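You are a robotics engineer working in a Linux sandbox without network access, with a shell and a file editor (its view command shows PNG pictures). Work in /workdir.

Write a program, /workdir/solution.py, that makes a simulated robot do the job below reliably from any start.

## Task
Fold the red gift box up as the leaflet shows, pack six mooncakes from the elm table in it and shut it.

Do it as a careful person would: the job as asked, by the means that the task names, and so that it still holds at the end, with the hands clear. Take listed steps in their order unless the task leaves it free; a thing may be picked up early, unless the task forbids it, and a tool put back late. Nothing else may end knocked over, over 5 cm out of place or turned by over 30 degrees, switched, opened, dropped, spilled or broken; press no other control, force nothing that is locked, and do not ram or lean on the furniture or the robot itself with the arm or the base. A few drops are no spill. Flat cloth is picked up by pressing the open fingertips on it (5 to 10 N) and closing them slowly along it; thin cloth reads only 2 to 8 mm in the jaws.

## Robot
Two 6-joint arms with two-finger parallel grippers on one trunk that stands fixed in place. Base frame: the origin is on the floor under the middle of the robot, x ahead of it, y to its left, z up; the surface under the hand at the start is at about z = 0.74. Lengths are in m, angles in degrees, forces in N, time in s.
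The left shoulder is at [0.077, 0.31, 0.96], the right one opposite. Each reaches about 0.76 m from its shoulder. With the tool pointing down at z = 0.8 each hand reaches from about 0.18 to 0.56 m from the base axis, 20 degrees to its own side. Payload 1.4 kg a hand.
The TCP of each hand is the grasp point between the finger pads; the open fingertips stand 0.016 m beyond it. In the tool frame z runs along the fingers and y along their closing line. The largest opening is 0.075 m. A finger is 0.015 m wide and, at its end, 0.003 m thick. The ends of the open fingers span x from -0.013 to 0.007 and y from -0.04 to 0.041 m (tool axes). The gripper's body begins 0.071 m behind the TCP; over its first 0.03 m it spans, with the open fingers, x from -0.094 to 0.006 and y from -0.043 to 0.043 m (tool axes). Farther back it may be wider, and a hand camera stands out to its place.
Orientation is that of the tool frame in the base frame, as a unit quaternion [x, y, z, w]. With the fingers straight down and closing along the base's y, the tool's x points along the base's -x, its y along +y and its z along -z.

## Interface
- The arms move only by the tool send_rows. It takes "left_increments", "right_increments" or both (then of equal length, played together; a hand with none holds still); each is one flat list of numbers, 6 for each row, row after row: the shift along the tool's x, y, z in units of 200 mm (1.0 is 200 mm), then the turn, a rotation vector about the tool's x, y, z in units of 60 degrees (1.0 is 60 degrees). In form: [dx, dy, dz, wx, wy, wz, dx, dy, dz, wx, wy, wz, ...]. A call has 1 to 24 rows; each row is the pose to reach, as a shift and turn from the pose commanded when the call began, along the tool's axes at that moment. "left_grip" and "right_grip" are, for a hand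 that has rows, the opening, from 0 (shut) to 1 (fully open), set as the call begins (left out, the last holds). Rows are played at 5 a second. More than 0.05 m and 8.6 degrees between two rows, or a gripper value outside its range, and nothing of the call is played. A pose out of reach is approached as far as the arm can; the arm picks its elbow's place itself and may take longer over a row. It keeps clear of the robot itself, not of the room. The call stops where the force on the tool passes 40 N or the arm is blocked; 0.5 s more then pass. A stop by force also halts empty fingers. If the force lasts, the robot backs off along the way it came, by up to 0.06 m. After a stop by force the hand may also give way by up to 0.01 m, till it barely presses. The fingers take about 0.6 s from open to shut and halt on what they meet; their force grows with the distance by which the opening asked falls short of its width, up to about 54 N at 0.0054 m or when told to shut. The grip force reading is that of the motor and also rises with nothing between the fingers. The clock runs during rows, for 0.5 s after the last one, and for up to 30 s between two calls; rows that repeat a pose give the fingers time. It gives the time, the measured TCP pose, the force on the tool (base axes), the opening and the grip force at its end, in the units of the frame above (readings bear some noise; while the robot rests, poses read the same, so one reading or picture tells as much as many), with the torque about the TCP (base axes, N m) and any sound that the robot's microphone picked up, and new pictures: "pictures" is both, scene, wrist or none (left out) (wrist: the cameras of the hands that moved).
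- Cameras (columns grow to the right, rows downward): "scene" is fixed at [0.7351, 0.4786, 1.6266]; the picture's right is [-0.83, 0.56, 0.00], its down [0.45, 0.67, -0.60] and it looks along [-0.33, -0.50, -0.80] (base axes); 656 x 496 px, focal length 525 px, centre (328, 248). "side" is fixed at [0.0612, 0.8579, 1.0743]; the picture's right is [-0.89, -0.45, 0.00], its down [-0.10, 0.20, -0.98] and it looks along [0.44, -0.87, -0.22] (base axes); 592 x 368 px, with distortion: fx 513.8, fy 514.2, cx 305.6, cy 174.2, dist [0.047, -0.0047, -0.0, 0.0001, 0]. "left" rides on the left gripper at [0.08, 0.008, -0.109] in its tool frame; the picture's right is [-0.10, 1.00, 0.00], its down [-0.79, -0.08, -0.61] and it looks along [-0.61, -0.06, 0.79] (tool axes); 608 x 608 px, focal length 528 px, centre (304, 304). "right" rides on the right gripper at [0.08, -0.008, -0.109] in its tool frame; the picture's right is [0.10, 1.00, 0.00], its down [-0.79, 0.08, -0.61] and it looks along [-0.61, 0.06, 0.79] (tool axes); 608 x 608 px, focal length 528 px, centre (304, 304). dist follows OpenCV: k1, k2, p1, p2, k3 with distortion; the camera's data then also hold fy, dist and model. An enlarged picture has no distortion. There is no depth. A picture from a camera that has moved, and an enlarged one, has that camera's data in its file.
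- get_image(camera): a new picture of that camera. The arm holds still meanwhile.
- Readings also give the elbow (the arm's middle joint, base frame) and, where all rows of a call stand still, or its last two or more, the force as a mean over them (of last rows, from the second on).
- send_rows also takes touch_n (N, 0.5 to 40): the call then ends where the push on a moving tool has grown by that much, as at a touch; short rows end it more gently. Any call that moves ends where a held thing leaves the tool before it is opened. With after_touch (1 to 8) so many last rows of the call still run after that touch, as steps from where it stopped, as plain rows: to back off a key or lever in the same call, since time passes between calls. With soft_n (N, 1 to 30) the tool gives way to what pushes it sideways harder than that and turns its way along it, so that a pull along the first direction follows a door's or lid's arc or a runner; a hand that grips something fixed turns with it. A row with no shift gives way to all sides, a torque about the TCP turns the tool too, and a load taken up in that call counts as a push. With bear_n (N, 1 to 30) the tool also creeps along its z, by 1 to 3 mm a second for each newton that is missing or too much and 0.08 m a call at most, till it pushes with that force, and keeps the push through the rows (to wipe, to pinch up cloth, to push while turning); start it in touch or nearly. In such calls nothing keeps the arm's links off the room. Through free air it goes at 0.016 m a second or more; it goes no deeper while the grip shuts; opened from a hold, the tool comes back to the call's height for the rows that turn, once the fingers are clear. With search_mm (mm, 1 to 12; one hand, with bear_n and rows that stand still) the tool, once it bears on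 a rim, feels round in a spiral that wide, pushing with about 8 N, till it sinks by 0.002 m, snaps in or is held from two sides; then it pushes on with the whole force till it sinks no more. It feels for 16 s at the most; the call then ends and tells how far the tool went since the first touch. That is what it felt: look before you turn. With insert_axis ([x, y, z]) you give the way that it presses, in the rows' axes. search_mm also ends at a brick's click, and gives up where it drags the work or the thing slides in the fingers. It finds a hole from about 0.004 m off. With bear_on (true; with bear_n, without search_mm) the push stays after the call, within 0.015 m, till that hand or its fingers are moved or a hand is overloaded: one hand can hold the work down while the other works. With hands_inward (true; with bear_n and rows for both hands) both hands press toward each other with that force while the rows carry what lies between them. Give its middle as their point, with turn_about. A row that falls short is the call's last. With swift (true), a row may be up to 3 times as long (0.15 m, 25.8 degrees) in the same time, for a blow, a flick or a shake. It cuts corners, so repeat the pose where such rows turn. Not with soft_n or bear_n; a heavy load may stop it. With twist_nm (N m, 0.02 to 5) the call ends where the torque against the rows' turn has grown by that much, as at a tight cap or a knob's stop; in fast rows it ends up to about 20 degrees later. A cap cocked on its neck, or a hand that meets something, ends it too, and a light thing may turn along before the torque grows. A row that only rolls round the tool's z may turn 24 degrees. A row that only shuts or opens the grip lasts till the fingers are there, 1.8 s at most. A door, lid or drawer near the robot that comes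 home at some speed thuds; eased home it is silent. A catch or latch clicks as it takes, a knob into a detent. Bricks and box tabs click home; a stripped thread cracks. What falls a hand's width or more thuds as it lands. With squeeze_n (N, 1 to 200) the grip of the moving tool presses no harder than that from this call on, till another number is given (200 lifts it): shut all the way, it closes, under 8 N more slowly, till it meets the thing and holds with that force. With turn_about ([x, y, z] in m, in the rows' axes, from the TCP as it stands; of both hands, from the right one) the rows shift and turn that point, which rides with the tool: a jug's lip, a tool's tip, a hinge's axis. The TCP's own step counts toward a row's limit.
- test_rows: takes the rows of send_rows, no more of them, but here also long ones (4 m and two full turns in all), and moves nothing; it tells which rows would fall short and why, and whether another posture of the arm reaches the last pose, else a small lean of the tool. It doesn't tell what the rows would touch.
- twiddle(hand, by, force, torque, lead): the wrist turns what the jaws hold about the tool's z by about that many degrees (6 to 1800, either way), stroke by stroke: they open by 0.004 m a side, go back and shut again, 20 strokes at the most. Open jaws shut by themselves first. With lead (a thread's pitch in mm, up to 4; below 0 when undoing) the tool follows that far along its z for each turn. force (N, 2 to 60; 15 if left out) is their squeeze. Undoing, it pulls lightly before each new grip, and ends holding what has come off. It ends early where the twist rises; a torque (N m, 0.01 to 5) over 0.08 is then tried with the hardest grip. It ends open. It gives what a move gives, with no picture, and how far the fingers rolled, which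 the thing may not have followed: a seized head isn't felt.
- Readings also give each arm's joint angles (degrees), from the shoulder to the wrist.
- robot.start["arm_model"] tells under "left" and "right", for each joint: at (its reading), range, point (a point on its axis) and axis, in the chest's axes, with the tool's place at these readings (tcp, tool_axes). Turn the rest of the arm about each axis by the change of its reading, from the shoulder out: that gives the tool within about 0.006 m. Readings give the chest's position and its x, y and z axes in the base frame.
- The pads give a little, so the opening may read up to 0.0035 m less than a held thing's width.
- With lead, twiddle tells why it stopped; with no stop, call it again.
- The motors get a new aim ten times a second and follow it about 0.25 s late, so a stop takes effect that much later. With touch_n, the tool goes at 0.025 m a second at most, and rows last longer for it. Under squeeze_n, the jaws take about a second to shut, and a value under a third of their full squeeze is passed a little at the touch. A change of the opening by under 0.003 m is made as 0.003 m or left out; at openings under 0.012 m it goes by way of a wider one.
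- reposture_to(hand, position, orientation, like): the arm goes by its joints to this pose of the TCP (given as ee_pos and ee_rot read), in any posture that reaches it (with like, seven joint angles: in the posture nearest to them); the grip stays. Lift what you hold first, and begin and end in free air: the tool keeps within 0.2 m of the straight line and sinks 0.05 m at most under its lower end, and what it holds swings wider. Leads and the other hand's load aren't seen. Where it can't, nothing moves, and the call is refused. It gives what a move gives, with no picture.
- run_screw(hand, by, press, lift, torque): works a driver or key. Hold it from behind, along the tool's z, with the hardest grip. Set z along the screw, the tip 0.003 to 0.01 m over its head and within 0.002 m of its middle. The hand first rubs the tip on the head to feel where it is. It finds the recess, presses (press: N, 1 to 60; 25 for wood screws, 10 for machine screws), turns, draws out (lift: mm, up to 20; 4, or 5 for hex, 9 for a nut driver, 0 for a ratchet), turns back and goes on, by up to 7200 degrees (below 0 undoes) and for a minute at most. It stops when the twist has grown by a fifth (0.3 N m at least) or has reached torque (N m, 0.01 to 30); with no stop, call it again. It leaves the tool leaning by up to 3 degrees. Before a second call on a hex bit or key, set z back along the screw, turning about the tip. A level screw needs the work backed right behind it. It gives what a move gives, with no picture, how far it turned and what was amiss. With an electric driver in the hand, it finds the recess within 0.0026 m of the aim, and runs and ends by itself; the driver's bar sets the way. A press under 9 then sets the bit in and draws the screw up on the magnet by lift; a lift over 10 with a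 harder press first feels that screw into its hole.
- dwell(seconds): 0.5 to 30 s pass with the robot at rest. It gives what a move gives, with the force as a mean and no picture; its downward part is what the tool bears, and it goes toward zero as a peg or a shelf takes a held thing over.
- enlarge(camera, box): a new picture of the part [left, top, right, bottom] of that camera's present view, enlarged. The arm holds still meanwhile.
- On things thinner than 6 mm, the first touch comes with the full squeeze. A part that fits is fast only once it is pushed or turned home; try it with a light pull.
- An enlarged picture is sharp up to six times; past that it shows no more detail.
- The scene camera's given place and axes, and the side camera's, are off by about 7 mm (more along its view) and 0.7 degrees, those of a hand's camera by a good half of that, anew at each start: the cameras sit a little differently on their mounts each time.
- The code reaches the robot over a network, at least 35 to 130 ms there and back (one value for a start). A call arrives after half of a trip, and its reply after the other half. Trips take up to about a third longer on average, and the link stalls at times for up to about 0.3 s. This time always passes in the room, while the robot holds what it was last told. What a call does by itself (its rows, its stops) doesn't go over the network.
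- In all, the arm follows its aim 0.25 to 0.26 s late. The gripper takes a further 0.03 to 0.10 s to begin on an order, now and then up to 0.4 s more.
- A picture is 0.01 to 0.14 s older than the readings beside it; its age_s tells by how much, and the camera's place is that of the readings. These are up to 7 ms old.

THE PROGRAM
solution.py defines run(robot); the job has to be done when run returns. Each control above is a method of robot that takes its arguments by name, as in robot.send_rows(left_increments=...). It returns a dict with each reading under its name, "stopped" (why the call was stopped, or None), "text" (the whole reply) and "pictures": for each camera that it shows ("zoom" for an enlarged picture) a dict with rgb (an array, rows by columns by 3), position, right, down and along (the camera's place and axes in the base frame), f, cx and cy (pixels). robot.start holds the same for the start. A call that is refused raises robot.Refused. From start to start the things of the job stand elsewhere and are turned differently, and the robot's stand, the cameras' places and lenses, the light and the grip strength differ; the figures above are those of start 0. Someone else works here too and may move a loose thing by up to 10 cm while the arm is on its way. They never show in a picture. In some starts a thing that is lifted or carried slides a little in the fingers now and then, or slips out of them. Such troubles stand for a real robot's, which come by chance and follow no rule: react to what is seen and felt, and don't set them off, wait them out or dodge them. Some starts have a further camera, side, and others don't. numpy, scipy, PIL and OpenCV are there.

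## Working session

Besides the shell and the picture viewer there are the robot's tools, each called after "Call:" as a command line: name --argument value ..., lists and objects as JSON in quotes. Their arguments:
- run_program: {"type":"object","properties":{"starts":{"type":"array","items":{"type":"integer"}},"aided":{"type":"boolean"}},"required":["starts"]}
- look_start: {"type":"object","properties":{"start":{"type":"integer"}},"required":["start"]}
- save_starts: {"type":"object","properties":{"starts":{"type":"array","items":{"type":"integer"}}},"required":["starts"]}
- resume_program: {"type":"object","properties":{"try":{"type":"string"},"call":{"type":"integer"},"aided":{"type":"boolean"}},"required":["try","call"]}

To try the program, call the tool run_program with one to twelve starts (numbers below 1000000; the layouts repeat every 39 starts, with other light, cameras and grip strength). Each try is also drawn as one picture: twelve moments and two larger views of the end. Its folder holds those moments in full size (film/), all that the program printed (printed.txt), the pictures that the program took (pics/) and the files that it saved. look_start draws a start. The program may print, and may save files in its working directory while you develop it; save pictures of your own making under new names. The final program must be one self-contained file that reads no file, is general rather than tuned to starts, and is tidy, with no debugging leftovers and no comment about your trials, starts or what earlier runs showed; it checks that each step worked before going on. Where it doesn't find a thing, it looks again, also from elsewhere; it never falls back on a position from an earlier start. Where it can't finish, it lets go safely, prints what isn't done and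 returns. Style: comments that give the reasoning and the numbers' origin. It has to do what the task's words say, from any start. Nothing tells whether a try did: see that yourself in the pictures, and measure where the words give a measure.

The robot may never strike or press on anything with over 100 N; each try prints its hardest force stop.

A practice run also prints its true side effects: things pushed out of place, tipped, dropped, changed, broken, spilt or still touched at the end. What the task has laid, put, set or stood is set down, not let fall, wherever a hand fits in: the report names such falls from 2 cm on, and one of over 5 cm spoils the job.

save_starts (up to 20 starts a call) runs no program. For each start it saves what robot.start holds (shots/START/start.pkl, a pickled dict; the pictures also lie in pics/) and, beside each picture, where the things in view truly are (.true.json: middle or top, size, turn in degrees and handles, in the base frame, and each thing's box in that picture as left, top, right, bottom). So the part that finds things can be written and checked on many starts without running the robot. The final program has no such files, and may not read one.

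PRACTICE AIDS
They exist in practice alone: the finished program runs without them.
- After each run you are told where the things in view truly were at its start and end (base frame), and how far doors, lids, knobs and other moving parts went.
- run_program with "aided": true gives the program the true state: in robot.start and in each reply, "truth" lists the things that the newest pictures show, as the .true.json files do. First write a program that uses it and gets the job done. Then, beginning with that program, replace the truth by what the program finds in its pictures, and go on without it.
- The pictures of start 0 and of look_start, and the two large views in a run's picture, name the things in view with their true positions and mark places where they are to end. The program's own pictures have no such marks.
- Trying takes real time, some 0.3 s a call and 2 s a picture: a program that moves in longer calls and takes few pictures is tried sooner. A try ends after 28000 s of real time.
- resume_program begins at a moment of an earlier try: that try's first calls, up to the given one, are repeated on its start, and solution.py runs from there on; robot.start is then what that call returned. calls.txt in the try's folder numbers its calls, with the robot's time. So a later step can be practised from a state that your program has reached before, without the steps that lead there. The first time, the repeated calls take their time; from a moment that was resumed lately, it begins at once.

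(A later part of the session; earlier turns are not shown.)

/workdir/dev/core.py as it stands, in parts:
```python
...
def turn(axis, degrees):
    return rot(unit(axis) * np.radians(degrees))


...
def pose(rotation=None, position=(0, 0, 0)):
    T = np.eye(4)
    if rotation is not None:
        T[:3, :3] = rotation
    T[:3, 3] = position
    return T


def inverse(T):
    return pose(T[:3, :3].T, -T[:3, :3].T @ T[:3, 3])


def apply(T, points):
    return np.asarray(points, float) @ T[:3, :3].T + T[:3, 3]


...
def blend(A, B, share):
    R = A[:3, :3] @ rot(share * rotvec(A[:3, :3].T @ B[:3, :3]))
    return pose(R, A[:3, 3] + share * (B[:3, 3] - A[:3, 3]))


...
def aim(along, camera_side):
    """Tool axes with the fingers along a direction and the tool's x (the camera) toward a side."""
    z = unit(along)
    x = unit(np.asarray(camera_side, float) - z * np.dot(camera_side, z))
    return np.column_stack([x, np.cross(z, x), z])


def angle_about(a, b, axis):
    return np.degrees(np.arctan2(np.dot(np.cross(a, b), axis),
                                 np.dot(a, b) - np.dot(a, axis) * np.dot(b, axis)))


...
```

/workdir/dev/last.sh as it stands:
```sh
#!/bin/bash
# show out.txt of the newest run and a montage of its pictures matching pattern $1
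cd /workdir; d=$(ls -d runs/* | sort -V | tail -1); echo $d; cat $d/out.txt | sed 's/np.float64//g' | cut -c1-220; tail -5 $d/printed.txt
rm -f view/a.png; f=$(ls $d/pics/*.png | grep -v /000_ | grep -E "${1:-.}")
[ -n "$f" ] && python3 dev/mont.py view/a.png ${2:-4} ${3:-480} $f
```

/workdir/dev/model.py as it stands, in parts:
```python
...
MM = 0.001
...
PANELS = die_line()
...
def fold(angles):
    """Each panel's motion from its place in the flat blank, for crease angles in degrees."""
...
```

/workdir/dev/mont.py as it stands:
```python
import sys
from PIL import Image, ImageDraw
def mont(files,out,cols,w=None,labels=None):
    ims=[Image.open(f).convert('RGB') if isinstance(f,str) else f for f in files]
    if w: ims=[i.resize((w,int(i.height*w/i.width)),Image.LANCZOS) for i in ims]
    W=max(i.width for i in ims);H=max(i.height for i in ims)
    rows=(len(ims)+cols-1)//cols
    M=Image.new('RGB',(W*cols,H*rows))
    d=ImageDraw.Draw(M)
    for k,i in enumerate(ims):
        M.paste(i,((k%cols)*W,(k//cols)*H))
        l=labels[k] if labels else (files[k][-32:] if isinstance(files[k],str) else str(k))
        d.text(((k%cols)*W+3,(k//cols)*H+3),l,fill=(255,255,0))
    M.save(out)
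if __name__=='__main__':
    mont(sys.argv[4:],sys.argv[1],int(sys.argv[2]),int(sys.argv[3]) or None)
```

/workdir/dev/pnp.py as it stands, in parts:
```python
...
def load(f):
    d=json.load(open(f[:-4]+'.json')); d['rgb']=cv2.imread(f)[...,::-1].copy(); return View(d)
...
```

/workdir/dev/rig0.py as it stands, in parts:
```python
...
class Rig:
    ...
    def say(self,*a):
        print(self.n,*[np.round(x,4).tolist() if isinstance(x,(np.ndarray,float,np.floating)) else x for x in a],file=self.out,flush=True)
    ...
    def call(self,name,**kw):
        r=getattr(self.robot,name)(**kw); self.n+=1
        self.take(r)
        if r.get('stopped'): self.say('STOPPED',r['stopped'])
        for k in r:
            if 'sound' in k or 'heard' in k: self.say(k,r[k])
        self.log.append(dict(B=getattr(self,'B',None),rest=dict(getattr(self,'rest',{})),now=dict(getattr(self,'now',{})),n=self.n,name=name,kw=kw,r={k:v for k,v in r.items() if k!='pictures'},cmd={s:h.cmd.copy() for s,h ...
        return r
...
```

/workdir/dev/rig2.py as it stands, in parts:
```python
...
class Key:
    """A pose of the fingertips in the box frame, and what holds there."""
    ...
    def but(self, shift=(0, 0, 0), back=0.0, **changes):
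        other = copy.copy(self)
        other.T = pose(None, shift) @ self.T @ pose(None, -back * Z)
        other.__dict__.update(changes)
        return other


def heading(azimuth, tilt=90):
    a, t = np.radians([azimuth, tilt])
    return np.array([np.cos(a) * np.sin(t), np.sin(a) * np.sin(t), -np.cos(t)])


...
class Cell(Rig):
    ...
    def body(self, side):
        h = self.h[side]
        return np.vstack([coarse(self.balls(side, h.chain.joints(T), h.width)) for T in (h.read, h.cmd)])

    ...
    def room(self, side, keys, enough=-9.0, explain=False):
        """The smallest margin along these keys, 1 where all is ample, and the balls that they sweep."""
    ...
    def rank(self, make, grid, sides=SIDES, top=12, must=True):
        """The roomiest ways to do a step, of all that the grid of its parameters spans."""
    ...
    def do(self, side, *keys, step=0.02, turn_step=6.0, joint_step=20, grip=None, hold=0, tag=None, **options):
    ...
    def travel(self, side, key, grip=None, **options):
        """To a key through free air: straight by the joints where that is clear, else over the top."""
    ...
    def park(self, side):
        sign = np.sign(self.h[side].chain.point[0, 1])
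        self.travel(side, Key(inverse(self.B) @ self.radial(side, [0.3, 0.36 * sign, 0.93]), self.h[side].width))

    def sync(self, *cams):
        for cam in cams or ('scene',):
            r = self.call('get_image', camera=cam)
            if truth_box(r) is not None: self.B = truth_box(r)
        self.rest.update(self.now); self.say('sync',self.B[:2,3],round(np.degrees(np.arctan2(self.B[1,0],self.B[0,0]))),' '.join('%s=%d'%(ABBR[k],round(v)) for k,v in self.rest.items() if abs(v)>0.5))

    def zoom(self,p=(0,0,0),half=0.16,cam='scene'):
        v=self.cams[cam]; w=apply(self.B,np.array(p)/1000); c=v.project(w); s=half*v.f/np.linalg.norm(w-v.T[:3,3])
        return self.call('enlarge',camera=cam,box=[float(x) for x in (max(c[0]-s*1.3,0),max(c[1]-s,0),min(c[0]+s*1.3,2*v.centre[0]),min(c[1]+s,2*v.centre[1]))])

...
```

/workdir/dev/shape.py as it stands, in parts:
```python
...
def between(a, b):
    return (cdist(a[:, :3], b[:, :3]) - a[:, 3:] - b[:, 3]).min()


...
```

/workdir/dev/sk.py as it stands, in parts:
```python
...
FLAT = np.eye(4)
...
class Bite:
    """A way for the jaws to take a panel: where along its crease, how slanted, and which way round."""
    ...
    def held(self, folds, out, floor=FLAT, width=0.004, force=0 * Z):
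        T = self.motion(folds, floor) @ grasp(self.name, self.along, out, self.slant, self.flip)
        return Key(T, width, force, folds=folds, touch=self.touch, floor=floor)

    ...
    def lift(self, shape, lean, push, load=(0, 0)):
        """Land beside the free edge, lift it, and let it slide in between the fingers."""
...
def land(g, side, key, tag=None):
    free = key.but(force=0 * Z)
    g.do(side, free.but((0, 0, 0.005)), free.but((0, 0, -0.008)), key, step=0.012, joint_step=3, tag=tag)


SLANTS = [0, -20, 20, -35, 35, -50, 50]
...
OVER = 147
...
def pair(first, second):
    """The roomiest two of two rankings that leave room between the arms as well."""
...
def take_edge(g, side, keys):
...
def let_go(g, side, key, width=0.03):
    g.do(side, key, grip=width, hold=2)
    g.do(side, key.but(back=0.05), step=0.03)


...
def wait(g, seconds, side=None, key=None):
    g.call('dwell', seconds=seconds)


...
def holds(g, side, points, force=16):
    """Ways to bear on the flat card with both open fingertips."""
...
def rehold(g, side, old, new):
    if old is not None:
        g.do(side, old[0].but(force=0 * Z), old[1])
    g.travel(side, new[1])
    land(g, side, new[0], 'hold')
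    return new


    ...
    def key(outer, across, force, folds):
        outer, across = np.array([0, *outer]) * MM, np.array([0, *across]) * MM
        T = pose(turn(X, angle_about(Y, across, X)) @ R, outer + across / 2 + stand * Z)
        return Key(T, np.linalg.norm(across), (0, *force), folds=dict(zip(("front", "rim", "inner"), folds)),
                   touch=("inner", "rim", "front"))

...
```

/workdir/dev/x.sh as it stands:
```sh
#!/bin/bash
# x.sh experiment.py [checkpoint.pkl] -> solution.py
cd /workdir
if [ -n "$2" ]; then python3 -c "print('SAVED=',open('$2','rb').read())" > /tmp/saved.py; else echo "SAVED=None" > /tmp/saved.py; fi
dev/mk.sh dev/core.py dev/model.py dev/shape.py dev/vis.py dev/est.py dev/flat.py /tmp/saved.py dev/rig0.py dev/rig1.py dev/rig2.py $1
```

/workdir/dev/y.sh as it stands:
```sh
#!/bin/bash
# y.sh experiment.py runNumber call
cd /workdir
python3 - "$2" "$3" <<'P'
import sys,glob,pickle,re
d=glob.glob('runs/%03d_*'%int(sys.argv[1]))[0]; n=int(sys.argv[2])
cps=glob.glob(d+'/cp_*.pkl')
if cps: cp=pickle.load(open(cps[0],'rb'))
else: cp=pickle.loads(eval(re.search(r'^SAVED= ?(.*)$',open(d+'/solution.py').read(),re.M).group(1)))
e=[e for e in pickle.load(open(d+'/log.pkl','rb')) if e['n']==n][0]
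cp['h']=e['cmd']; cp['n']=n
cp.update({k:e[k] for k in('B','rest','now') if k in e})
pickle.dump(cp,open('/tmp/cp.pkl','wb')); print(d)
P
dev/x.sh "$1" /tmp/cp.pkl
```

```bash
cd /workdir
cat > dev/sk2.py <<'E'


def carry(g, side, key, goal, lift=0.003):
    """Slide the box to a pose by the panel that the hand holds."""
    motion = inverse(g.B) @ goal
    keys = [Key(pose(None, lift * Z) @ blend(np.eye(4), motion, u) @ key.T) for u in (0, 0.25, 0.5, 0.75, 1)]
    g.do(side, *keys, step=0.012, turn_step=4, hold=2)
    g.B = goal
    g.do(side, key.but(force=-2 * Z), tag='carried')


def lid_shape(share):
    soft = np.interp(share, [0, 0.6, 1], [0, 1, 0.45])
    return {"back": 50 * share - 12 * soft, "lid": 11 * soft, "flap": 1.5 * soft}, FLAT


def lid_up(g, hold):
    def make(lean, *how):
        b = Bite("flap", *how)
        k = b.lift(lid_shape, lean, 4, (1.5, 0.5))
        return [k[2], k[-2], k[4], b.held({"back": 90, "lid": 4}, 0.017), b.held({"back": 52, "lid": 1}, 0.017), b.held({"back": 52, "lid": 1}, 0.06, width=0.03)]
    found = g.rank(make, [[14, 22], [0, -0.04, 0.04], [-30, 30], [1, -1]], ["right"])
    g.say([(round(f[0], 2), f[1], f[2]) for f in found[:4]], g.room(found[0][1], found[0][3], explain=True))
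    score, way, floor = pair(found, holds(g, "left", [(0, -0.02), (0, 0.01)], 20))
    g.say(score, way[:3], floor[:3])
    _, side, how, keys, _ = way
    hold = rehold(g, "left", hold, floor[3])
    take_edge(g, side, Bite("flap", *how[1:]).lift(lid_shape, how[0], 4, (1.5, 0.5)))
    g.do(side, keys[3], tag='upright', pictures='wrist')
    wait(g, 9)
    g.do(side, keys[4], tag='eased')
    let_go(g, side, keys[4])
    return hold


def wing_keys(g, s, slant, flip, first, raised, out=0.018):
    name = ("wing", s)
    sign = PANELS[name][2][1]
    bite = Bite(name, sign * 0.036, -sign * slant, flip)
    lid = {"back": g.rest["back"], "lid": g.rest.get("lid", 0)}

    def at(angle, back=lid["back"], width=0.004):
        return bite.held({**lid, "back": back, name: angle}, out, width=width)

    flat = at(0).T
    start = at(first, width=0.03 + first * 0.0003)
    start = start.but(flat[:3, 3] - start.T[:3, 3], folds=lid)
    return [start.but(-0.045 * flat[:3, 2]), start, at(first), at(90, raised), at(OVER, raised), at(86),
            at(86, width=0.022), at(86, width=0.022).but(back=0.045)]


def wing(g, s):
    side = "right"
    found = g.rank(functools.partial(wing_keys, g, s), [[25, 45, 55, 65, 80], [1, -1], [0, 25, 50], [g.rest["back"] + d for d in (0, -15, 25)]], [side])
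    found = sorted(found, key=lambda f: -(min(f[0], 0.8, between(f[4], g.body("left")) / 0.08) - f[2][2] / 300))
    keys = found[0][3]
    g.say([(round(f[0], 2), f[2], round(between(f[4], g.body("left")), 3)) for f in found[:4]], g.room(side, keys, explain=True))
    g.travel(side, keys[0])
    g.do(side, keys[1], hold=1, tag='round', pictures='wrist')
    g.do(side, keys[2], grip=0, step=0.006, hold=2, tag='pinch', pictures='wrist')
    g.do(side, *keys[3:5], step=0.012, turn_step=7, tag='turned', pictures='wrist')
    wait(g, 10)
    g.do(side, keys[5], turn_step=8, tag='eased')
    g.do(side, keys[6], grip=keys[6].width, hold=2)
    g.do(side, keys[7], tag='off', pictures='wrist')
    g.rest["wing", s] = 85
E
cat > dev/e44.py <<'E'
def work(g):
    side='left'
    g.sync()
    k=Key(g.at(side),.03); k.T[1:3,3]=-.071,.02
    g.do(side,k,hold=1)
    g.do(side,k,grip=0,squeeze_n=200,hold=3,tag='clamp')
    carry(g,side,k,pose(turn(Z,157),[.43,.06,.74]))
    let_go(g,side,k)
    g.sync()
    hold=lid_up(g,None)
    g.sync()
    wing(g,-1)
    g.sync()
    wing(g,1)
    g.sync()
    g.zoom((0,100,50),.2)
E
dev/y.sh "dev/sk.py dev/sk2.py dev/e44.py" 73 173
```

```text
runs/073_start32
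```

Call:
resume_program --try "073_start32" --call 173 --aided true

```text
start 32: the program ran to its end; ended at 513 s after 40 calls; force stops 0; side effects: cake box is still touched; cake box right dust is still touched; picture: runs/074_start32/film.png
truly, at the start (base frame, m): red gift box middle [0.422, 0.037, 0.741], turned -179.0 degrees; mooncake middle [0.487, -0.297, 0.753], turned -10.0 degrees; red gift box inside top [0.422, 0.035, 0.743], turned -179.0 degrees; mooncake middle [0.638, -0.2, 0.753], turned 44.0 degrees; mooncake middle [0.501, 0.286, 0.753], turned -73.0 degrees; mooncake middle [0.642, 0.145, 0.753], turned 20.0 degrees; mooncake middle [0.407, -0.313, 0.753], turned -39.0 degrees; mooncake middle [0.353, 0.274, 0.753], turned -104.0 degrees; red gift box right lid wing middle [0.317, -0.152, 0.741], turned to 0.0 degrees (shut 90.0, open 0.0); red gift box right back ear middle [0.306, -0.059, 0.741], turned to 0.0 degrees (shut 90.0, open 0.0); red gift box lid middle [0.425, -0.147, 0.741], turned to 0.0 degrees (shut 90.0, open 0.0); red gift box back wall middle [0.423, -0.058, 0.741], turned to -0.0 degrees (shut 90.0, open 0.0); red gift box right side middle [0.305, 0.035, 0.741], turned to 0.0 degrees (shut 90.0, open 0.0); red gift box lid flap middle [0.426, -0.233, 0.741], turned to 0.0 degrees (shut 90.0, open 0.0); green lead middle [0.393, 0.445, 0.742]; wide green plug middle [0.372, 0.559, 0.744], turned -107.0 degrees
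truly, at the end (base frame, m): red gift box middle [0.427, 0.056, 0.741], turned 158.0 degrees; mooncake middle [0.487, -0.297, 0.753], turned -10.0 degrees; red gift box inside top [0.426, 0.054, 0.743], turned 158.0 degrees; mooncake middle [0.646, -0.211, 0.753], turned 39.0 degrees; mooncake middle [0.501, 0.286, 0.753], turned -73.0 degrees; mooncake middle [0.642, 0.145, 0.753], turned 20.0 degrees; mooncake middle [0.407, -0.313, 0.753], turned -39.0 degrees; mooncake middle [0.353, 0.274, 0.753], turned -104.0 degrees; red gift box inner wall middle [0.452, 0.118, 0.764], turned to 98.5 degrees (shut 90.0, open 0.0); red gift box right lid wing middle [0.293, -0.026, 0.826], turned to 85.0 degrees (shut 90.0, open 0.0); red gift box front wall middle [0.455, 0.125, 0.762], turned to 89.4 degrees (shut 90.0, open 0.0); red gift box wall top middle [0.454, 0.122, 0.783], turned to 80.3 degrees (shut 90.0, open 0.0); red gift box right side middle [0.337, 0.092, 0.762], turned to 88.3 degrees (shut 90.0, open 0.0); red gift box left side middle [0.517, 0.02, 0.762], turned to 88.3 degrees (shut 90.0, open 0.0); red gift box lid middle [0.375, -0.073, 0.818], turned to 50.5 degrees (shut 90.0, open 0.0); red gift box lid flap middle [0.363, -0.103, 0.897], turned to -0.7 degrees (shut 90.0, open 0.0)
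truly, parts that move: red gift box right lid wing turns from 90 (shut) to 0 (open) degrees: 0 at the start, 0 to 85 on the way, 85 at the end; red gift box right back ear turns from 90 (shut) to 0 (open) degrees: 0 at the start, 0 to 76.4 on the way, 76.4 at the end; red gift box lid turns from 90 (shut) to 0 (open) degrees: 0 at the start, 0 to 75.8 on the way, 50.5 at the end; red gift box back wall turns from 90 (shut) to 0 (open) degrees: -0 at the start, -0 to 14.1 on the way, 11.2 at the end; red gift box right side turns from 90 (shut) to 0 (open) degrees: 0 at the start, 0 to 90.1 on the way, 88.3 at the end; red gift box lid flap turns from 90 (shut) to 0 (open) degrees: 0 at the start, -2.2 to 19.8 on the way, -0.7 at the end; red gift box front wall turns from 90 (shut) to 0 (open) degrees: 89.6 at the start, 89.3 to 90.5 on the way, 89.4 at the end; red gift box inner wall turns from 90 (shut) to 0 (open) degrees: 107.7 at the start, 97.3 to 110.2 on the way, 98.5 at the end
```

```bash
cd /workdir; dev/last.sh "right|zoom" 5 330
```

```text
runs/074_start32
174 sync [0.435, 0.041] -169 rbe=76 rs=89 rfe=90 fw=89 wt=82 iw=97 lfe=90 ls=91 llw=1 lbe=75
176 clamp l err [-1, -1, -2] F [0, 0, 0] w 8 60 box [0, 0] 0 (1, 0) fw=90 iw=100 lbe=75 ls=91 rbe=76 rs=89 wt=81
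178 carried l err [0, 1, -2] F [0, 0, -1] w 8 60 box [2, 1] 0 (1, 0) fw=90 iw=100 lbe=75 ls=91 rbe=76 rs=89 wt=80
181 sync [0.428, 0.059] 157 rbe=76 rs=89 rfe=90 fw=89 wt=80 iw=98 lfe=90 ls=91 llw=1 lbe=75
181 [((0.82), 'right', [14, -0.04, -30, 1]), ((0.81), 'right', [22, -0.04, -30, 1]), ((0.37), 'right', [14, 0, -30, 1]), ((0.36), 'right', [22, 0, -30, 1])] ((0.74), ('joints', 2))
181 0.4932 ((0.8178833516517252), 'right', [14, -0.04, -30, 1]) (1.2, 'left', [(0, -0.02), 30, -60, 0])
183 hold l err [4, -1, -2] F [0, 0, -20] w 59 0 box [0, 0] 0 (0, 0) fw=89 iw=98 lbe=75 ls=91 rbe=76 rs=89 wt=80
185 landed r err [-2, -2, 1] F [0, -1, -6] w 70 0 box [0, 0] 0 (0, 0) fw=89 iw=98 llw=1 ls=91 rs=89 wt=80
186 touch r err [-1, 7, 0] F [0, -6, -5] w 70 2 box [0, 0] 0 (0, 0) fw=89 iw=98 llw=1 ls=91 rs=89 wt=80
187 lift r err [-2, -3, -8] F [0, -3, 6] w 61 2 box [0, -1] 0 (0, 0) fw=89 iw=98 llw=1 ls=91 lid=1 rs=89 wt=80
188 lift r err [-4, -4, -4] F [5, -1, 11] w 61 2 box [0, -1] 0 (0, 0) fw=89 iw=98 llw=1 ls=91 lid=3 rs=89 wt=80
189 lift r err [-3, -5, -3] F [4, -2, 8] w 45 2 box [1, -2] 0 (0, 0) fw=89 iw=98 llw=1 ls=91 lid=5 rs=89 wt=80
190 lift r err [-4, -7, -5] F [4, -1, 7] w 30 2 box [1, -3] 0 (0, 0) fw=89 iw=98 llw=1 ls=90 lid=17 lf=2 rs=89 wt=80
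191 lift r err [7, -5, -12] F [2, 1, 4] w 20 0 box [1, -3] 0 (0, 0) bw=14 fw=89 iw=98 ls=89 lid=40 lf=2 rs=89 wt=80
192 lift r err [4, -6, -5] F [1, 0, 1] w 20 0 box [1, -3] 0 (0, 0) fw=89 iw=98 llw=1 ls=89 lid=43 lf=2 rs=89 wt=80
193 pinch r err [3, -7, -5] F [1, 1, 3] w 2 60 box [1, -3] 0 (0, 0) fw=89 iw=98 llw=1 ls=89 lid=42 lf=20 rs=89 wt=80
194 upright r err [1, 20, -24] F [2, -2, 7] w 2 60 box [-1, -1] 1 (1, 1) fw=89 iw=98 llw=1 ls=88 lid=76 lf=1 rs=88 wt=80
196 eased r err [7, 3, -18] F [4, 8, 11] w 2 60 box [1, 2] -1 (0, 0) fw=89 iw=98 llw=1 ls=88 lid=41 lf=-2 rs=88 wt=80
199 sync [0.426, 0.058] 156 rbe=76 lid=41 bw=10 rs=88 lf=-1 rfe=90 fw=89 wt=80 iw=98 lfe=90 ls=88 llw=1 lbe=75
199 [((0.54), [65, 1, 0, 10.4], (0.107)), ((0.54), [65, 1, 0, -4.6], (0.11)), ((0.48), [65, 1, 25, 10.4], (0.107)), ((0.48), [65, 1, 25, -4.6], (0.11))] ((0.49), ('flap', 4))
201 round r err [-1, -1, -5] F [0, 1, 1] w 30 0 box [0, 0] 0 (0, 0) bw=10 fw=89 iw=98 lfe=90 llw=1 ls=88 rs=88 wt=80
202 pinch r err [0, -2, -4] F [0, 2, 1] w 2 60 box [0, 0] 0 (0, 0) bw=11 fw=89 iw=98 lfe=90 ls=88 rs=88 wt=80
203 turned r err [6, -7, -5] F [0, 2, 3] w 2 60 box [1, 1] 0 (0, 0) fw=89 iw=98 lfe=90 llw=146 lid=52 lf=-1 rs=88 wt=80
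205 eased r err [-1, -7, -2] F [0, 1, 1] w 2 60 box [0, 1] 1 (0, 0) fw=89 iw=98 lfe=90 llw=87 ls=88 lf=-1 rs=88 wt=80
207 off r err [2, -4, -10] F [0, 1, 4] w 22 0 box [0, 1] 1 (0, 0) fw=89 iw=98 lfe=90 llw=87 ls=88 rfe=90 rs=88 wt=80
208 sync [0.426, 0.057] 157 rbe=76 lid=36 bw=11 rs=88 lf=-1 rfe=90 fw=89 wt=80 iw=98 lfe=90 ls=88 llw=87 lbe=75
208 [((0.5), [65, -1, 50, 36.2], (0.047)), ((0.5), [65, -1, 50, 11.2], (0.11)), ((0.5), [65, -1, 50, -3.8000000000000007], (0.11)), ((0.37), [55, -1, 50, 11.2], (0.094))] ((0.46), ('flap', 4))
210 round r err [1, -2, -7] F [4, 4, 9] w 45 0 box [0, 0] 0 (0, 0) fw=89 iw=98 ls=88 lf=-1 rfe=90 rs=88 wt=80
211 pinch r err [1, -2, -5] F [3, 3, 5] w 2 60 box [-1, 1] 1 (0, 0) fw=89 iw=98 ls=88 lid=39 rfe=90 rlw=50 rs=88 wt=80
212 SHORT ['row 9 (row 9: the arm would meet the other arm; short by 0.005 m and 5.0 degrees)']
213 real 313 cpu 8
213 checkpoint end call 213
```

```bash
cd /workdir
cat > /tmp/t.py <<'E'
import json,glob,numpy as np
R=[]
for n in range(39):
    T={}
    for f in glob.glob('/workdir/shots/%d/pics/*.true.json'%n):
        d=json.load(open(f)); d=d if isinstance(d,list) else d.get('things',d)
        for t in d:
            if t['name'] in('mooncake','red gift box'): T[t['name'],tuple(t['centre'])]=t
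    c=np.array([k[1] for k in T if k[0]=='mooncake']); b=[t for k,t in T.items() if k[0]!='mooncake'][0]
    r=np.hypot(c[:,0]-.06,abs(c[:,1])-.3)
    print(n,len(c),b['centre'][:2],round(b['yaw'])%360,' '.join('(%.2f,%.2f)'%tuple(p[:2]) for p in c[np.argsort(c[:,1])]),'max r %.2f min %.2f'%(r.max(),r.min()))
    R+=list(r)
print(np.histogram(R,[0,.2,.25,.3,.47,.53,.59,.62,.65,.67,.69,.8]))
E
python3 /tmp/t.py
```

```text
0 6 [0.502, 0.014] 146 (0.61,-0.40) (0.39,-0.35) (0.47,-0.33) (0.33,0.20) (0.60,0.23) (0.50,0.25) max r 0.55 min 0.29
1 6 [0.494, 0.066] 203 (0.66,-0.29) (0.54,-0.28) (0.38,-0.23) (0.53,0.29) (0.38,0.31) (0.68,0.34) max r 0.62 min 0.32
2 6 [0.461, -0.022] 195 (0.47,-0.37) (0.57,-0.36) (0.38,-0.34) (0.58,0.17) (0.50,0.23) (0.38,0.24) max r 0.54 min 0.32
3 6 [0.36, -0.035] 192 (0.40,-0.41) (0.48,-0.39) (0.27,-0.36) (0.53,0.18) (0.27,0.19) (0.35,0.20) max r 0.49 min 0.22
4 6 [0.331, -0.004] 210 (0.32,-0.40) (0.39,-0.39) (0.26,-0.25) (0.32,0.23) (0.46,0.24) (0.39,0.26) max r 0.41 min 0.20
5 6 [0.489, 0.034] 177 (0.67,-0.32) (0.46,-0.31) (0.55,-0.31) (0.38,0.28) (0.51,0.30) (0.59,0.32) max r 0.61 min 0.32
6 6 [0.43, 0.036] 190 (0.39,-0.34) (0.48,-0.32) (0.64,-0.19) (0.60,0.17) (0.34,0.27) (0.56,0.28) max r 0.59 min 0.29
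7 6 [0.37, -0.085] 154 (0.47,-0.46) (0.34,-0.44) (0.45,-0.37) (0.46,0.13) (0.37,0.16) (0.45,0.21) max r 0.44 min 0.31
8 6 [0.482, 0.062] 169 (0.55,-0.26) (0.74,-0.26) (0.47,-0.26) (0.45,0.29) (0.56,0.32) (0.72,0.33) max r 0.68 min 0.39
9 6 [0.477, 0.024] 179 (0.61,-0.33) (0.42,-0.32) (0.51,-0.31) (0.46,0.27) (0.36,0.27) (0.60,0.31) max r 0.55 min 0.30
10 6 [0.489, 0.051] 187 (0.50,-0.35) (0.41,-0.32) (0.59,-0.29) (0.34,0.23) (0.61,0.28) (0.39,0.30) max r 0.56 min 0.29
11 6 [0.477, 0.005] 157 (0.54,-0.37) (0.40,-0.36) (0.58,-0.26) (0.70,0.16) (0.44,0.26) (0.53,0.26) max r 0.66 min 0.35
12 6 [0.515, 0.106] 152 (0.45,-0.26) (0.55,-0.26) (0.75,-0.20) (0.68,0.34) (0.48,0.34) (0.59,0.34) max r 0.70 min 0.39
13 6 [0.387, 0.036] 153 (0.35,-0.31) (0.44,-0.30) (0.48,-0.18) (0.35,0.26) (0.54,0.27) (0.46,0.30) max r 0.48 min 0.29
14 6 [0.503, 0.068] 170 (0.43,-0.34) (0.35,-0.30) (0.57,-0.28) (0.60,0.27) (0.41,0.28) (0.51,0.30) max r 0.54 min 0.29
15 6 [0.428, -0.104] 146 (0.43,-0.44) (0.55,-0.41) (0.52,-0.33) (0.56,0.12) (0.34,0.16) (0.48,0.17) max r 0.53 min 0.32
16 6 [0.449, 0.01] 182 (0.60,-0.35) (0.47,-0.34) (0.36,-0.34) (0.47,0.22) (0.34,0.26) (0.44,0.31) max r 0.54 min 0.28
17 6 [0.432, 0.096] 183 (0.47,-0.30) (0.41,-0.29) (0.66,-0.17) (0.40,0.34) (0.60,0.34) (0.49,0.36) max r 0.62 min 0.34
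18 6 [0.445, 0.029] 150 (0.66,-0.36) (0.38,-0.33) (0.47,-0.33) (0.66,0.19) (0.39,0.24) (0.51,0.27) max r 0.61 min 0.32
19 6 [0.465, 0.111] 160 (0.45,-0.27) (0.55,-0.23) (0.36,-0.23) (0.65,0.26) (0.27,0.29) (0.43,0.35) max r 0.59 min 0.21
20 6 [0.531, 0.03] 147 (0.65,-0.31) (0.48,-0.31) (0.37,-0.28) (0.40,0.25) (0.47,0.25) (0.67,0.27) max r 0.61 min 0.31
21 6 [0.465, 0.026] 207 (0.61,-0.34) (0.34,-0.30) (0.44,-0.30) (0.60,0.22) (0.34,0.25) (0.43,0.29) max r 0.55 min 0.28
22 6 [0.468, 0.003] 204 (0.48,-0.34) (0.60,-0.33) (0.39,-0.29) (0.36,0.23) (0.56,0.23) (0.48,0.27) max r 0.54 min 0.31
23 6 [0.395, 0.015] 182 (0.34,-0.34) (0.43,-0.33) (0.60,-0.28) (0.54,0.20) (0.36,0.24) (0.46,0.29) max r 0.54 min 0.29
24 6 [0.481, -0.014] 181 (0.64,-0.39) (0.53,-0.38) (0.44,-0.36) (0.63,0.23) (0.55,0.23) (0.46,0.23) max r 0.59 min 0.38
25 6 [0.469, 0.035] 146 (0.42,-0.34) (0.49,-0.28) (0.59,-0.23) (0.57,0.23) (0.42,0.25) (0.50,0.31) max r 0.54 min 0.36
26 6 [0.404, -0.036] 175 (0.40,-0.39) (0.50,-0.37) (0.68,-0.29) (0.62,0.14) (0.43,0.21) (0.34,0.21) max r 0.62 min 0.30
27 6 [0.49, 0.047] 194 (0.50,-0.36) (0.39,-0.30) (0.35,-0.18) (0.34,0.29) (0.48,0.29) (0.62,0.30) max r 0.56 min 0.28
28 6 [0.421, -0.016] 186 (0.42,-0.39) (0.31,-0.33) (0.65,-0.26) (0.51,0.22) (0.31,0.23) (0.41,0.25) max r 0.59 min 0.25
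29 6 [0.413, -0.005] 156 (0.39,-0.40) (0.56,-0.35) (0.46,-0.32) (0.32,0.21) (0.49,0.24) (0.57,0.27) max r 0.51 min 0.27
30 6 [0.402, -0.026] 150 (0.41,-0.34) (0.64,-0.33) (0.50,-0.23) (0.27,0.15) (0.54,0.17) (0.45,0.23) max r 0.58 min 0.26
31 6 [0.428, 0.052] 197 (0.42,-0.34) (0.50,-0.31) (0.63,-0.26) (0.60,0.27) (0.37,0.28) (0.50,0.32) max r 0.57 min 0.31
32 6 [0.422, 0.037] 181 (0.41,-0.31) (0.49,-0.30) (0.64,-0.20) (0.64,0.14) (0.35,0.27) (0.50,0.29) max r 0.60 min 0.29
33 6 [0.413, -0.03] 152 (0.35,-0.39) (0.57,-0.37) (0.56,-0.27) (0.27,0.18) (0.41,0.20) (0.60,0.21) max r 0.55 min 0.24
34 6 [0.401, 0.068] 192 (0.33,-0.34) (0.47,-0.28) (0.23,-0.18) (0.21,0.23) (0.46,0.28) (0.34,0.31) max r 0.41 min 0.16
35 6 [0.393, -0.033] 178 (0.51,-0.39) (0.32,-0.39) (0.43,-0.39) (0.40,0.21) (0.28,0.23) (0.51,0.27) max r 0.46 min 0.23
36 6 [0.538, 0.086] 196 (0.55,-0.26) (0.68,-0.25) (0.46,-0.25) (0.44,0.29) (0.66,0.30) (0.54,0.34) max r 0.62 min 0.38
37 6 [0.417, 0.031] 203 (0.37,-0.32) (0.45,-0.32) (0.55,-0.32) (0.32,0.25) (0.58,0.30) (0.42,0.32) max r 0.52 min 0.26
38 6 [0.367, 0.003] 187 (0.32,-0.38) (0.45,-0.36) (0.55,-0.32) (0.52,0.22) (0.28,0.23) (0.44,0.26) max r 0.49 min 0.23
(array([  1,   8,  24, 123,  30,  29,  14,   1,   2,   1,   1]), array([0.  , 0.2 , 0.25, 0.3 , 0.47, 0.53, 0.59, 0.62, 0.65, 0.67, 0.69,
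       0.8 ]))
```

```bash
cd /workdir; cat >> dev/sk2.py <<'E'


def flap(g):
    side = "right"
    lid = {"back": g.rest["back"], "lid": g.rest["lid"]}
    def make(*how):
        b = Bite("flap", *how)
        return [b.held(lid, 0.06, width=0.03), b.held(lid, 0.015, width=0.03), b.held({"back": 88, "lid": 2}, 0.016, force=12 * Z),
                b.held({"back": 50, "lid": 0, "flap": 55}, 0.016), b.held({"back": 22, "lid": 0, "flap": 118}, 0.016, force=2 * Y - 2 * Z),
                b.held({"back": 38, "lid": 6, "flap": 68}, 0.016)]
    found = g.rank(make, [[0, -0.04, 0.04], SLANTS, [1, -1]], [side], top=30)
    found = sorted(found, key=lambda f: -min(f[0], 0.8, between(f[4], g.body("left")) / 0.1))
    keys = found[0][3]
    g.say([(round(f[0], 2), f[2], round(between(f[4], g.body("left")), 3)) for f in found[:4]], g.room(side, keys, explain=True))
    g.travel(side, keys[0])
    g.do(side, keys[1], hold=1, tag='round')
    g.do(side, keys[1], grip=0, hold=2, tag='pinch')
    g.do(side, keys[2], step=0.012, tag='upright', pictures='wrist')
    wait(g, 6)
    g.do(side, *keys[3:5], step=0.012, tag='turned', pictures='wrist')
    wait(g, 9)
    g.do(side, keys[5], tag='eased')
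    let_go(g, side, keys[5])


def across_wall(outer, across, force, slant, flip, folds=None):
    R = Bite("front", 0, slant, flip).held({"front": 90}, 0).T[:3, :3]
    outer, across = np.array([0, *outer]) * MM, np.array([0, *across]) * MM
    T = pose(turn(X, angle_about(Y, across, X)) @ R, outer + across / 2 + 0.004 * abs(np.sin(np.radians(slant))) * Z)
    return Key(T, np.linalg.norm(across), (0, *force), folds=folds, touch=("inner", "rim", "front"))


def shut_lid(g):
    def horn(*how):
        seated = across_wall((-78, 23), (18, 18), (0, -8), *how)
        return [seated.but(0.05 * Z, force=0 * Z), seated, seated.but(back=0.04, force=0 * Z)]

    def push(tilt, swing, roll):
        def at(back, lid, force):
            folds = {"back": back, "lid": lid}
            M = fold(folds)["lid"]
            point = apply(M, [0, 0.2531, 0]) + [0, 0.008, -0.028] if back + lid < 100 else apply(M, [0, 0.22, 0])
            R = turn(X, -tilt) @ aim(heading(swing, 0), heading(swing + roll))
            return Key(pose(R, point), 0, force, folds=folds, touch=("lid", "flap"))
        start = at(g.rest["back"], g.rest["lid"], 0 * Z).but(0.015 * Y)
        normal = lambda lid: turn(X, 90 + lid) @ Z
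        return [start.but(0.06 * Z), start, at(65, 15, -Y), at(90, 30, 3 * normal(30)), at(90, 42, 3 * normal(42)), at(90, 55, 3 * normal(55)),
                at(90, 64, 3 * normal(64)), at(90, 72, 5 * normal(72)), at(90, 80, 7 * normal(80)), at(90, 90, -8 * Z)]

    horns = g.rank(horn, [SLANTS[:3], [1, -1]], ["left"])
    pushes = g.rank(push, [[0, 15, 30], [0], [0, 30, -30, 180]], ["right"])
    score, a, b = pair(horns, pushes)
    g.say(score, a[:3], b[:3], g.room('right', b[3], explain=True))
    horn, keys = a[3], b[3]
    g.travel("left", horn[0])
    land(g, "left", horn[1], 'horn')
    g.travel("right", keys[0])
    for key in keys[1:-1]:
        g.do("right", key, step=0.012, tag='push', pictures='wrist')
    g.call('get_image', camera='left')
    g.do("left", horn[1].but(force=0 * Z), horn[2], step=0.008, tag='out', pictures='wrist')
    g.do("right", keys[-1], step=0.006, tag='home')
    g.park("left")
    wait(g, 10)
    g.do("right", keys[-1].but(force=0 * Z), keys[-1].but(0.07 * Z, force=0 * Z), step=0.012, tag='off', pictures='wrist')
    g.park("right")
E
python3 - <<'E'
import re
s=open('/workdir/dev/sk2.py').read()
s=s.replace('between(f[4], g.body("left")) / 0.08) - f[2][2] / 300','between(f[4], g.body("left")) / 0.16) - f[2][2] / 300').replace('for d in (0, -15, 25)','for d in (0, 25)')
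open('/workdir/dev/sk2.py','w').write(s)
E
cat > dev/e45.py <<'E'
def work(g):
    g.sync()
    wing(g,1)
    g.sync()
    flap(g)
    g.park('right')
    k=Key(g.at('left'),.06)
    g.do('left',k,k.but(.07*Z))
    g.sync()
    shut_lid(g)
    g.sync()
    wait(g,10)
    g.sync()
    g.zoom((0,0,40),.13)
E
dev/y.sh "dev/sk.py dev/sk2.py dev/e45.py" 74 208
```

```text
runs/074_start32
```

Call:
resume_program --try "074_start32" --call 208 --aided true

```text
start 32: the program ran to its end; ended at 509 s after 4 calls; force stops 0; side effects: cake box is still touched; picture: runs/075_start32/film.png
truly, at the start (base frame, m): red gift box middle [0.422, 0.037, 0.741], turned -179.0 degrees; mooncake middle [0.487, -0.297, 0.753], turned -10.0 degrees; red gift box inside top [0.422, 0.035, 0.743], turned -179.0 degrees; mooncake middle [0.638, -0.2, 0.753], turned 44.0 degrees; mooncake middle [0.501, 0.286, 0.753], turned -73.0 degrees; mooncake middle [0.642, 0.145, 0.753], turned 20.0 degrees; mooncake middle [0.407, -0.313, 0.753], turned -39.0 degrees; mooncake middle [0.353, 0.274, 0.753], turned -104.0 degrees; red gift box right lid wing middle [0.317, -0.152, 0.741], turned to 0.0 degrees (shut 90.0, open 0.0); red gift box right back ear middle [0.306, -0.059, 0.741], turned to 0.0 degrees (shut 90.0, open 0.0); red gift box lid middle [0.425, -0.147, 0.741], turned to 0.0 degrees (shut 90.0, open 0.0); red gift box back wall middle [0.423, -0.058, 0.741], turned to -0.0 degrees (shut 90.0, open 0.0); red gift box right side middle [0.305, 0.035, 0.741], turned to 0.0 degrees (shut 90.0, open 0.0); red gift box lid flap middle [0.426, -0.233, 0.741], turned to 0.0 degrees (shut 90.0, open 0.0); green lead middle [0.393, 0.445, 0.742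]; wide green plug middle [0.372, 0.559, 0.744], turned -107.0 degrees
truly, at the end (base frame, m): red gift box middle [0.426, 0.057, 0.741], turned 157.0 degrees; mooncake middle [0.487, -0.297, 0.753], turned -10.0 degrees; red gift box inside top [0.425, 0.055, 0.743], turned 157.0 degrees; mooncake middle [0.646, -0.211, 0.753], turned 39.0 degrees; mooncake middle [0.501, 0.286, 0.753], turned -73.0 degrees; mooncake middle [0.642, 0.145, 0.753], turned 20.0 degrees; mooncake middle [0.407, -0.313, 0.753], turned -39.0 degrees; mooncake middle [0.353, 0.274, 0.753], turned -104.0 degrees; red gift box inner wall middle [0.452, 0.119, 0.764], turned to 98.5 degrees (shut 90.0, open 0.0); red gift box front wall middle [0.455, 0.125, 0.762], turned to 89.4 degrees (shut 90.0, open 0.0); red gift box wall top middle [0.454, 0.122, 0.783], turned to 80.3 degrees (shut 90.0, open 0.0); red gift box right lid wing middle [0.26, -0.057, 0.792], turned to 0.2 degrees (shut 90.0, open 0.0); red gift box right front ear middle [0.388, 0.15, 0.763], turned to 89.8 degrees (shut 90.0, open 0.0); red gift box right side middle [0.336, 0.095, 0.762], turned to 88.3 degrees (shut 90.0, open 0.0); red gift box left side middle [0.515, 0.018, 0.762], turned to 88.3 degrees (shut 90.0, open 0.0); red gift box back wall middle [0.388, -0.03, 0.743], turned to 4.9 degrees (shut 90.0, open 0.0)
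truly, parts that move: red gift box right lid wing turns from 90 (shut) to 0 (open) degrees: 0 at the start, 0 to 0.2 on the way, 0.2 at the end; red gift box right back ear turns from 90 (shut) to 0 (open) degrees: 0 at the start, 0 to 76.4 on the way, 76.4 at the end; red gift box lid turns from 90 (shut) to 0 (open) degrees: 0 at the start, 0 to 75.8 on the way, 35.6 at the end; red gift box back wall turns from 90 (shut) to 0 (open) degrees: -0 at the start, -0 to 14.1 on the way, 4.9 at the end; red gift box right side turns from 90 (shut) to 0 (open) degrees: 0 at the start, 0 to 88.7 on the way, 88.3 at the end; red gift box lid flap turns from 90 (shut) to 0 (open) degrees: 0 at the start, -2.2 to 19.8 on the way, -0.7 at the end; red gift box front wall turns from 90 (shut) to 0 (open) degrees: 89.3 at the start, 89.3 to 90.5 on the way, 89.4 at the end; red gift box inner wall turns from 90 (shut) to 0 (open) degrees: 97.3 at the start, 97.3 to 100.4 on the way, 98.5 at the end
```

```bash
cd /workdir; dev/last.sh "right|zoom|left" 6 280
```

```text
runs/075_start32
209 sync [0.426, 0.057] 157 rbe=76 lid=36 bw=5 rs=88 lf=-1 rfe=90 fw=89 wt=80 iw=98 lfe=90 ls=88 llw=87 lbe=75
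209 [((-0.07), [65, -1, 50, 4.9], (0.124)), ((-0.07), [65, -1, 50, 29.9], (0.071)), ((-0.38), [55, -1, 50, 4.9], (0.107)), ((-0.38), [55, -1, 50, 29.9], (0.049))] ((-0.07), ('trunk', 0))
211 SHORT ["row 1 (row 1: the arm would meet the robot's body; short by 0.009 m and 0.0 degrees)"]
212 real 19 cpu 4
212 checkpoint end call 212
```

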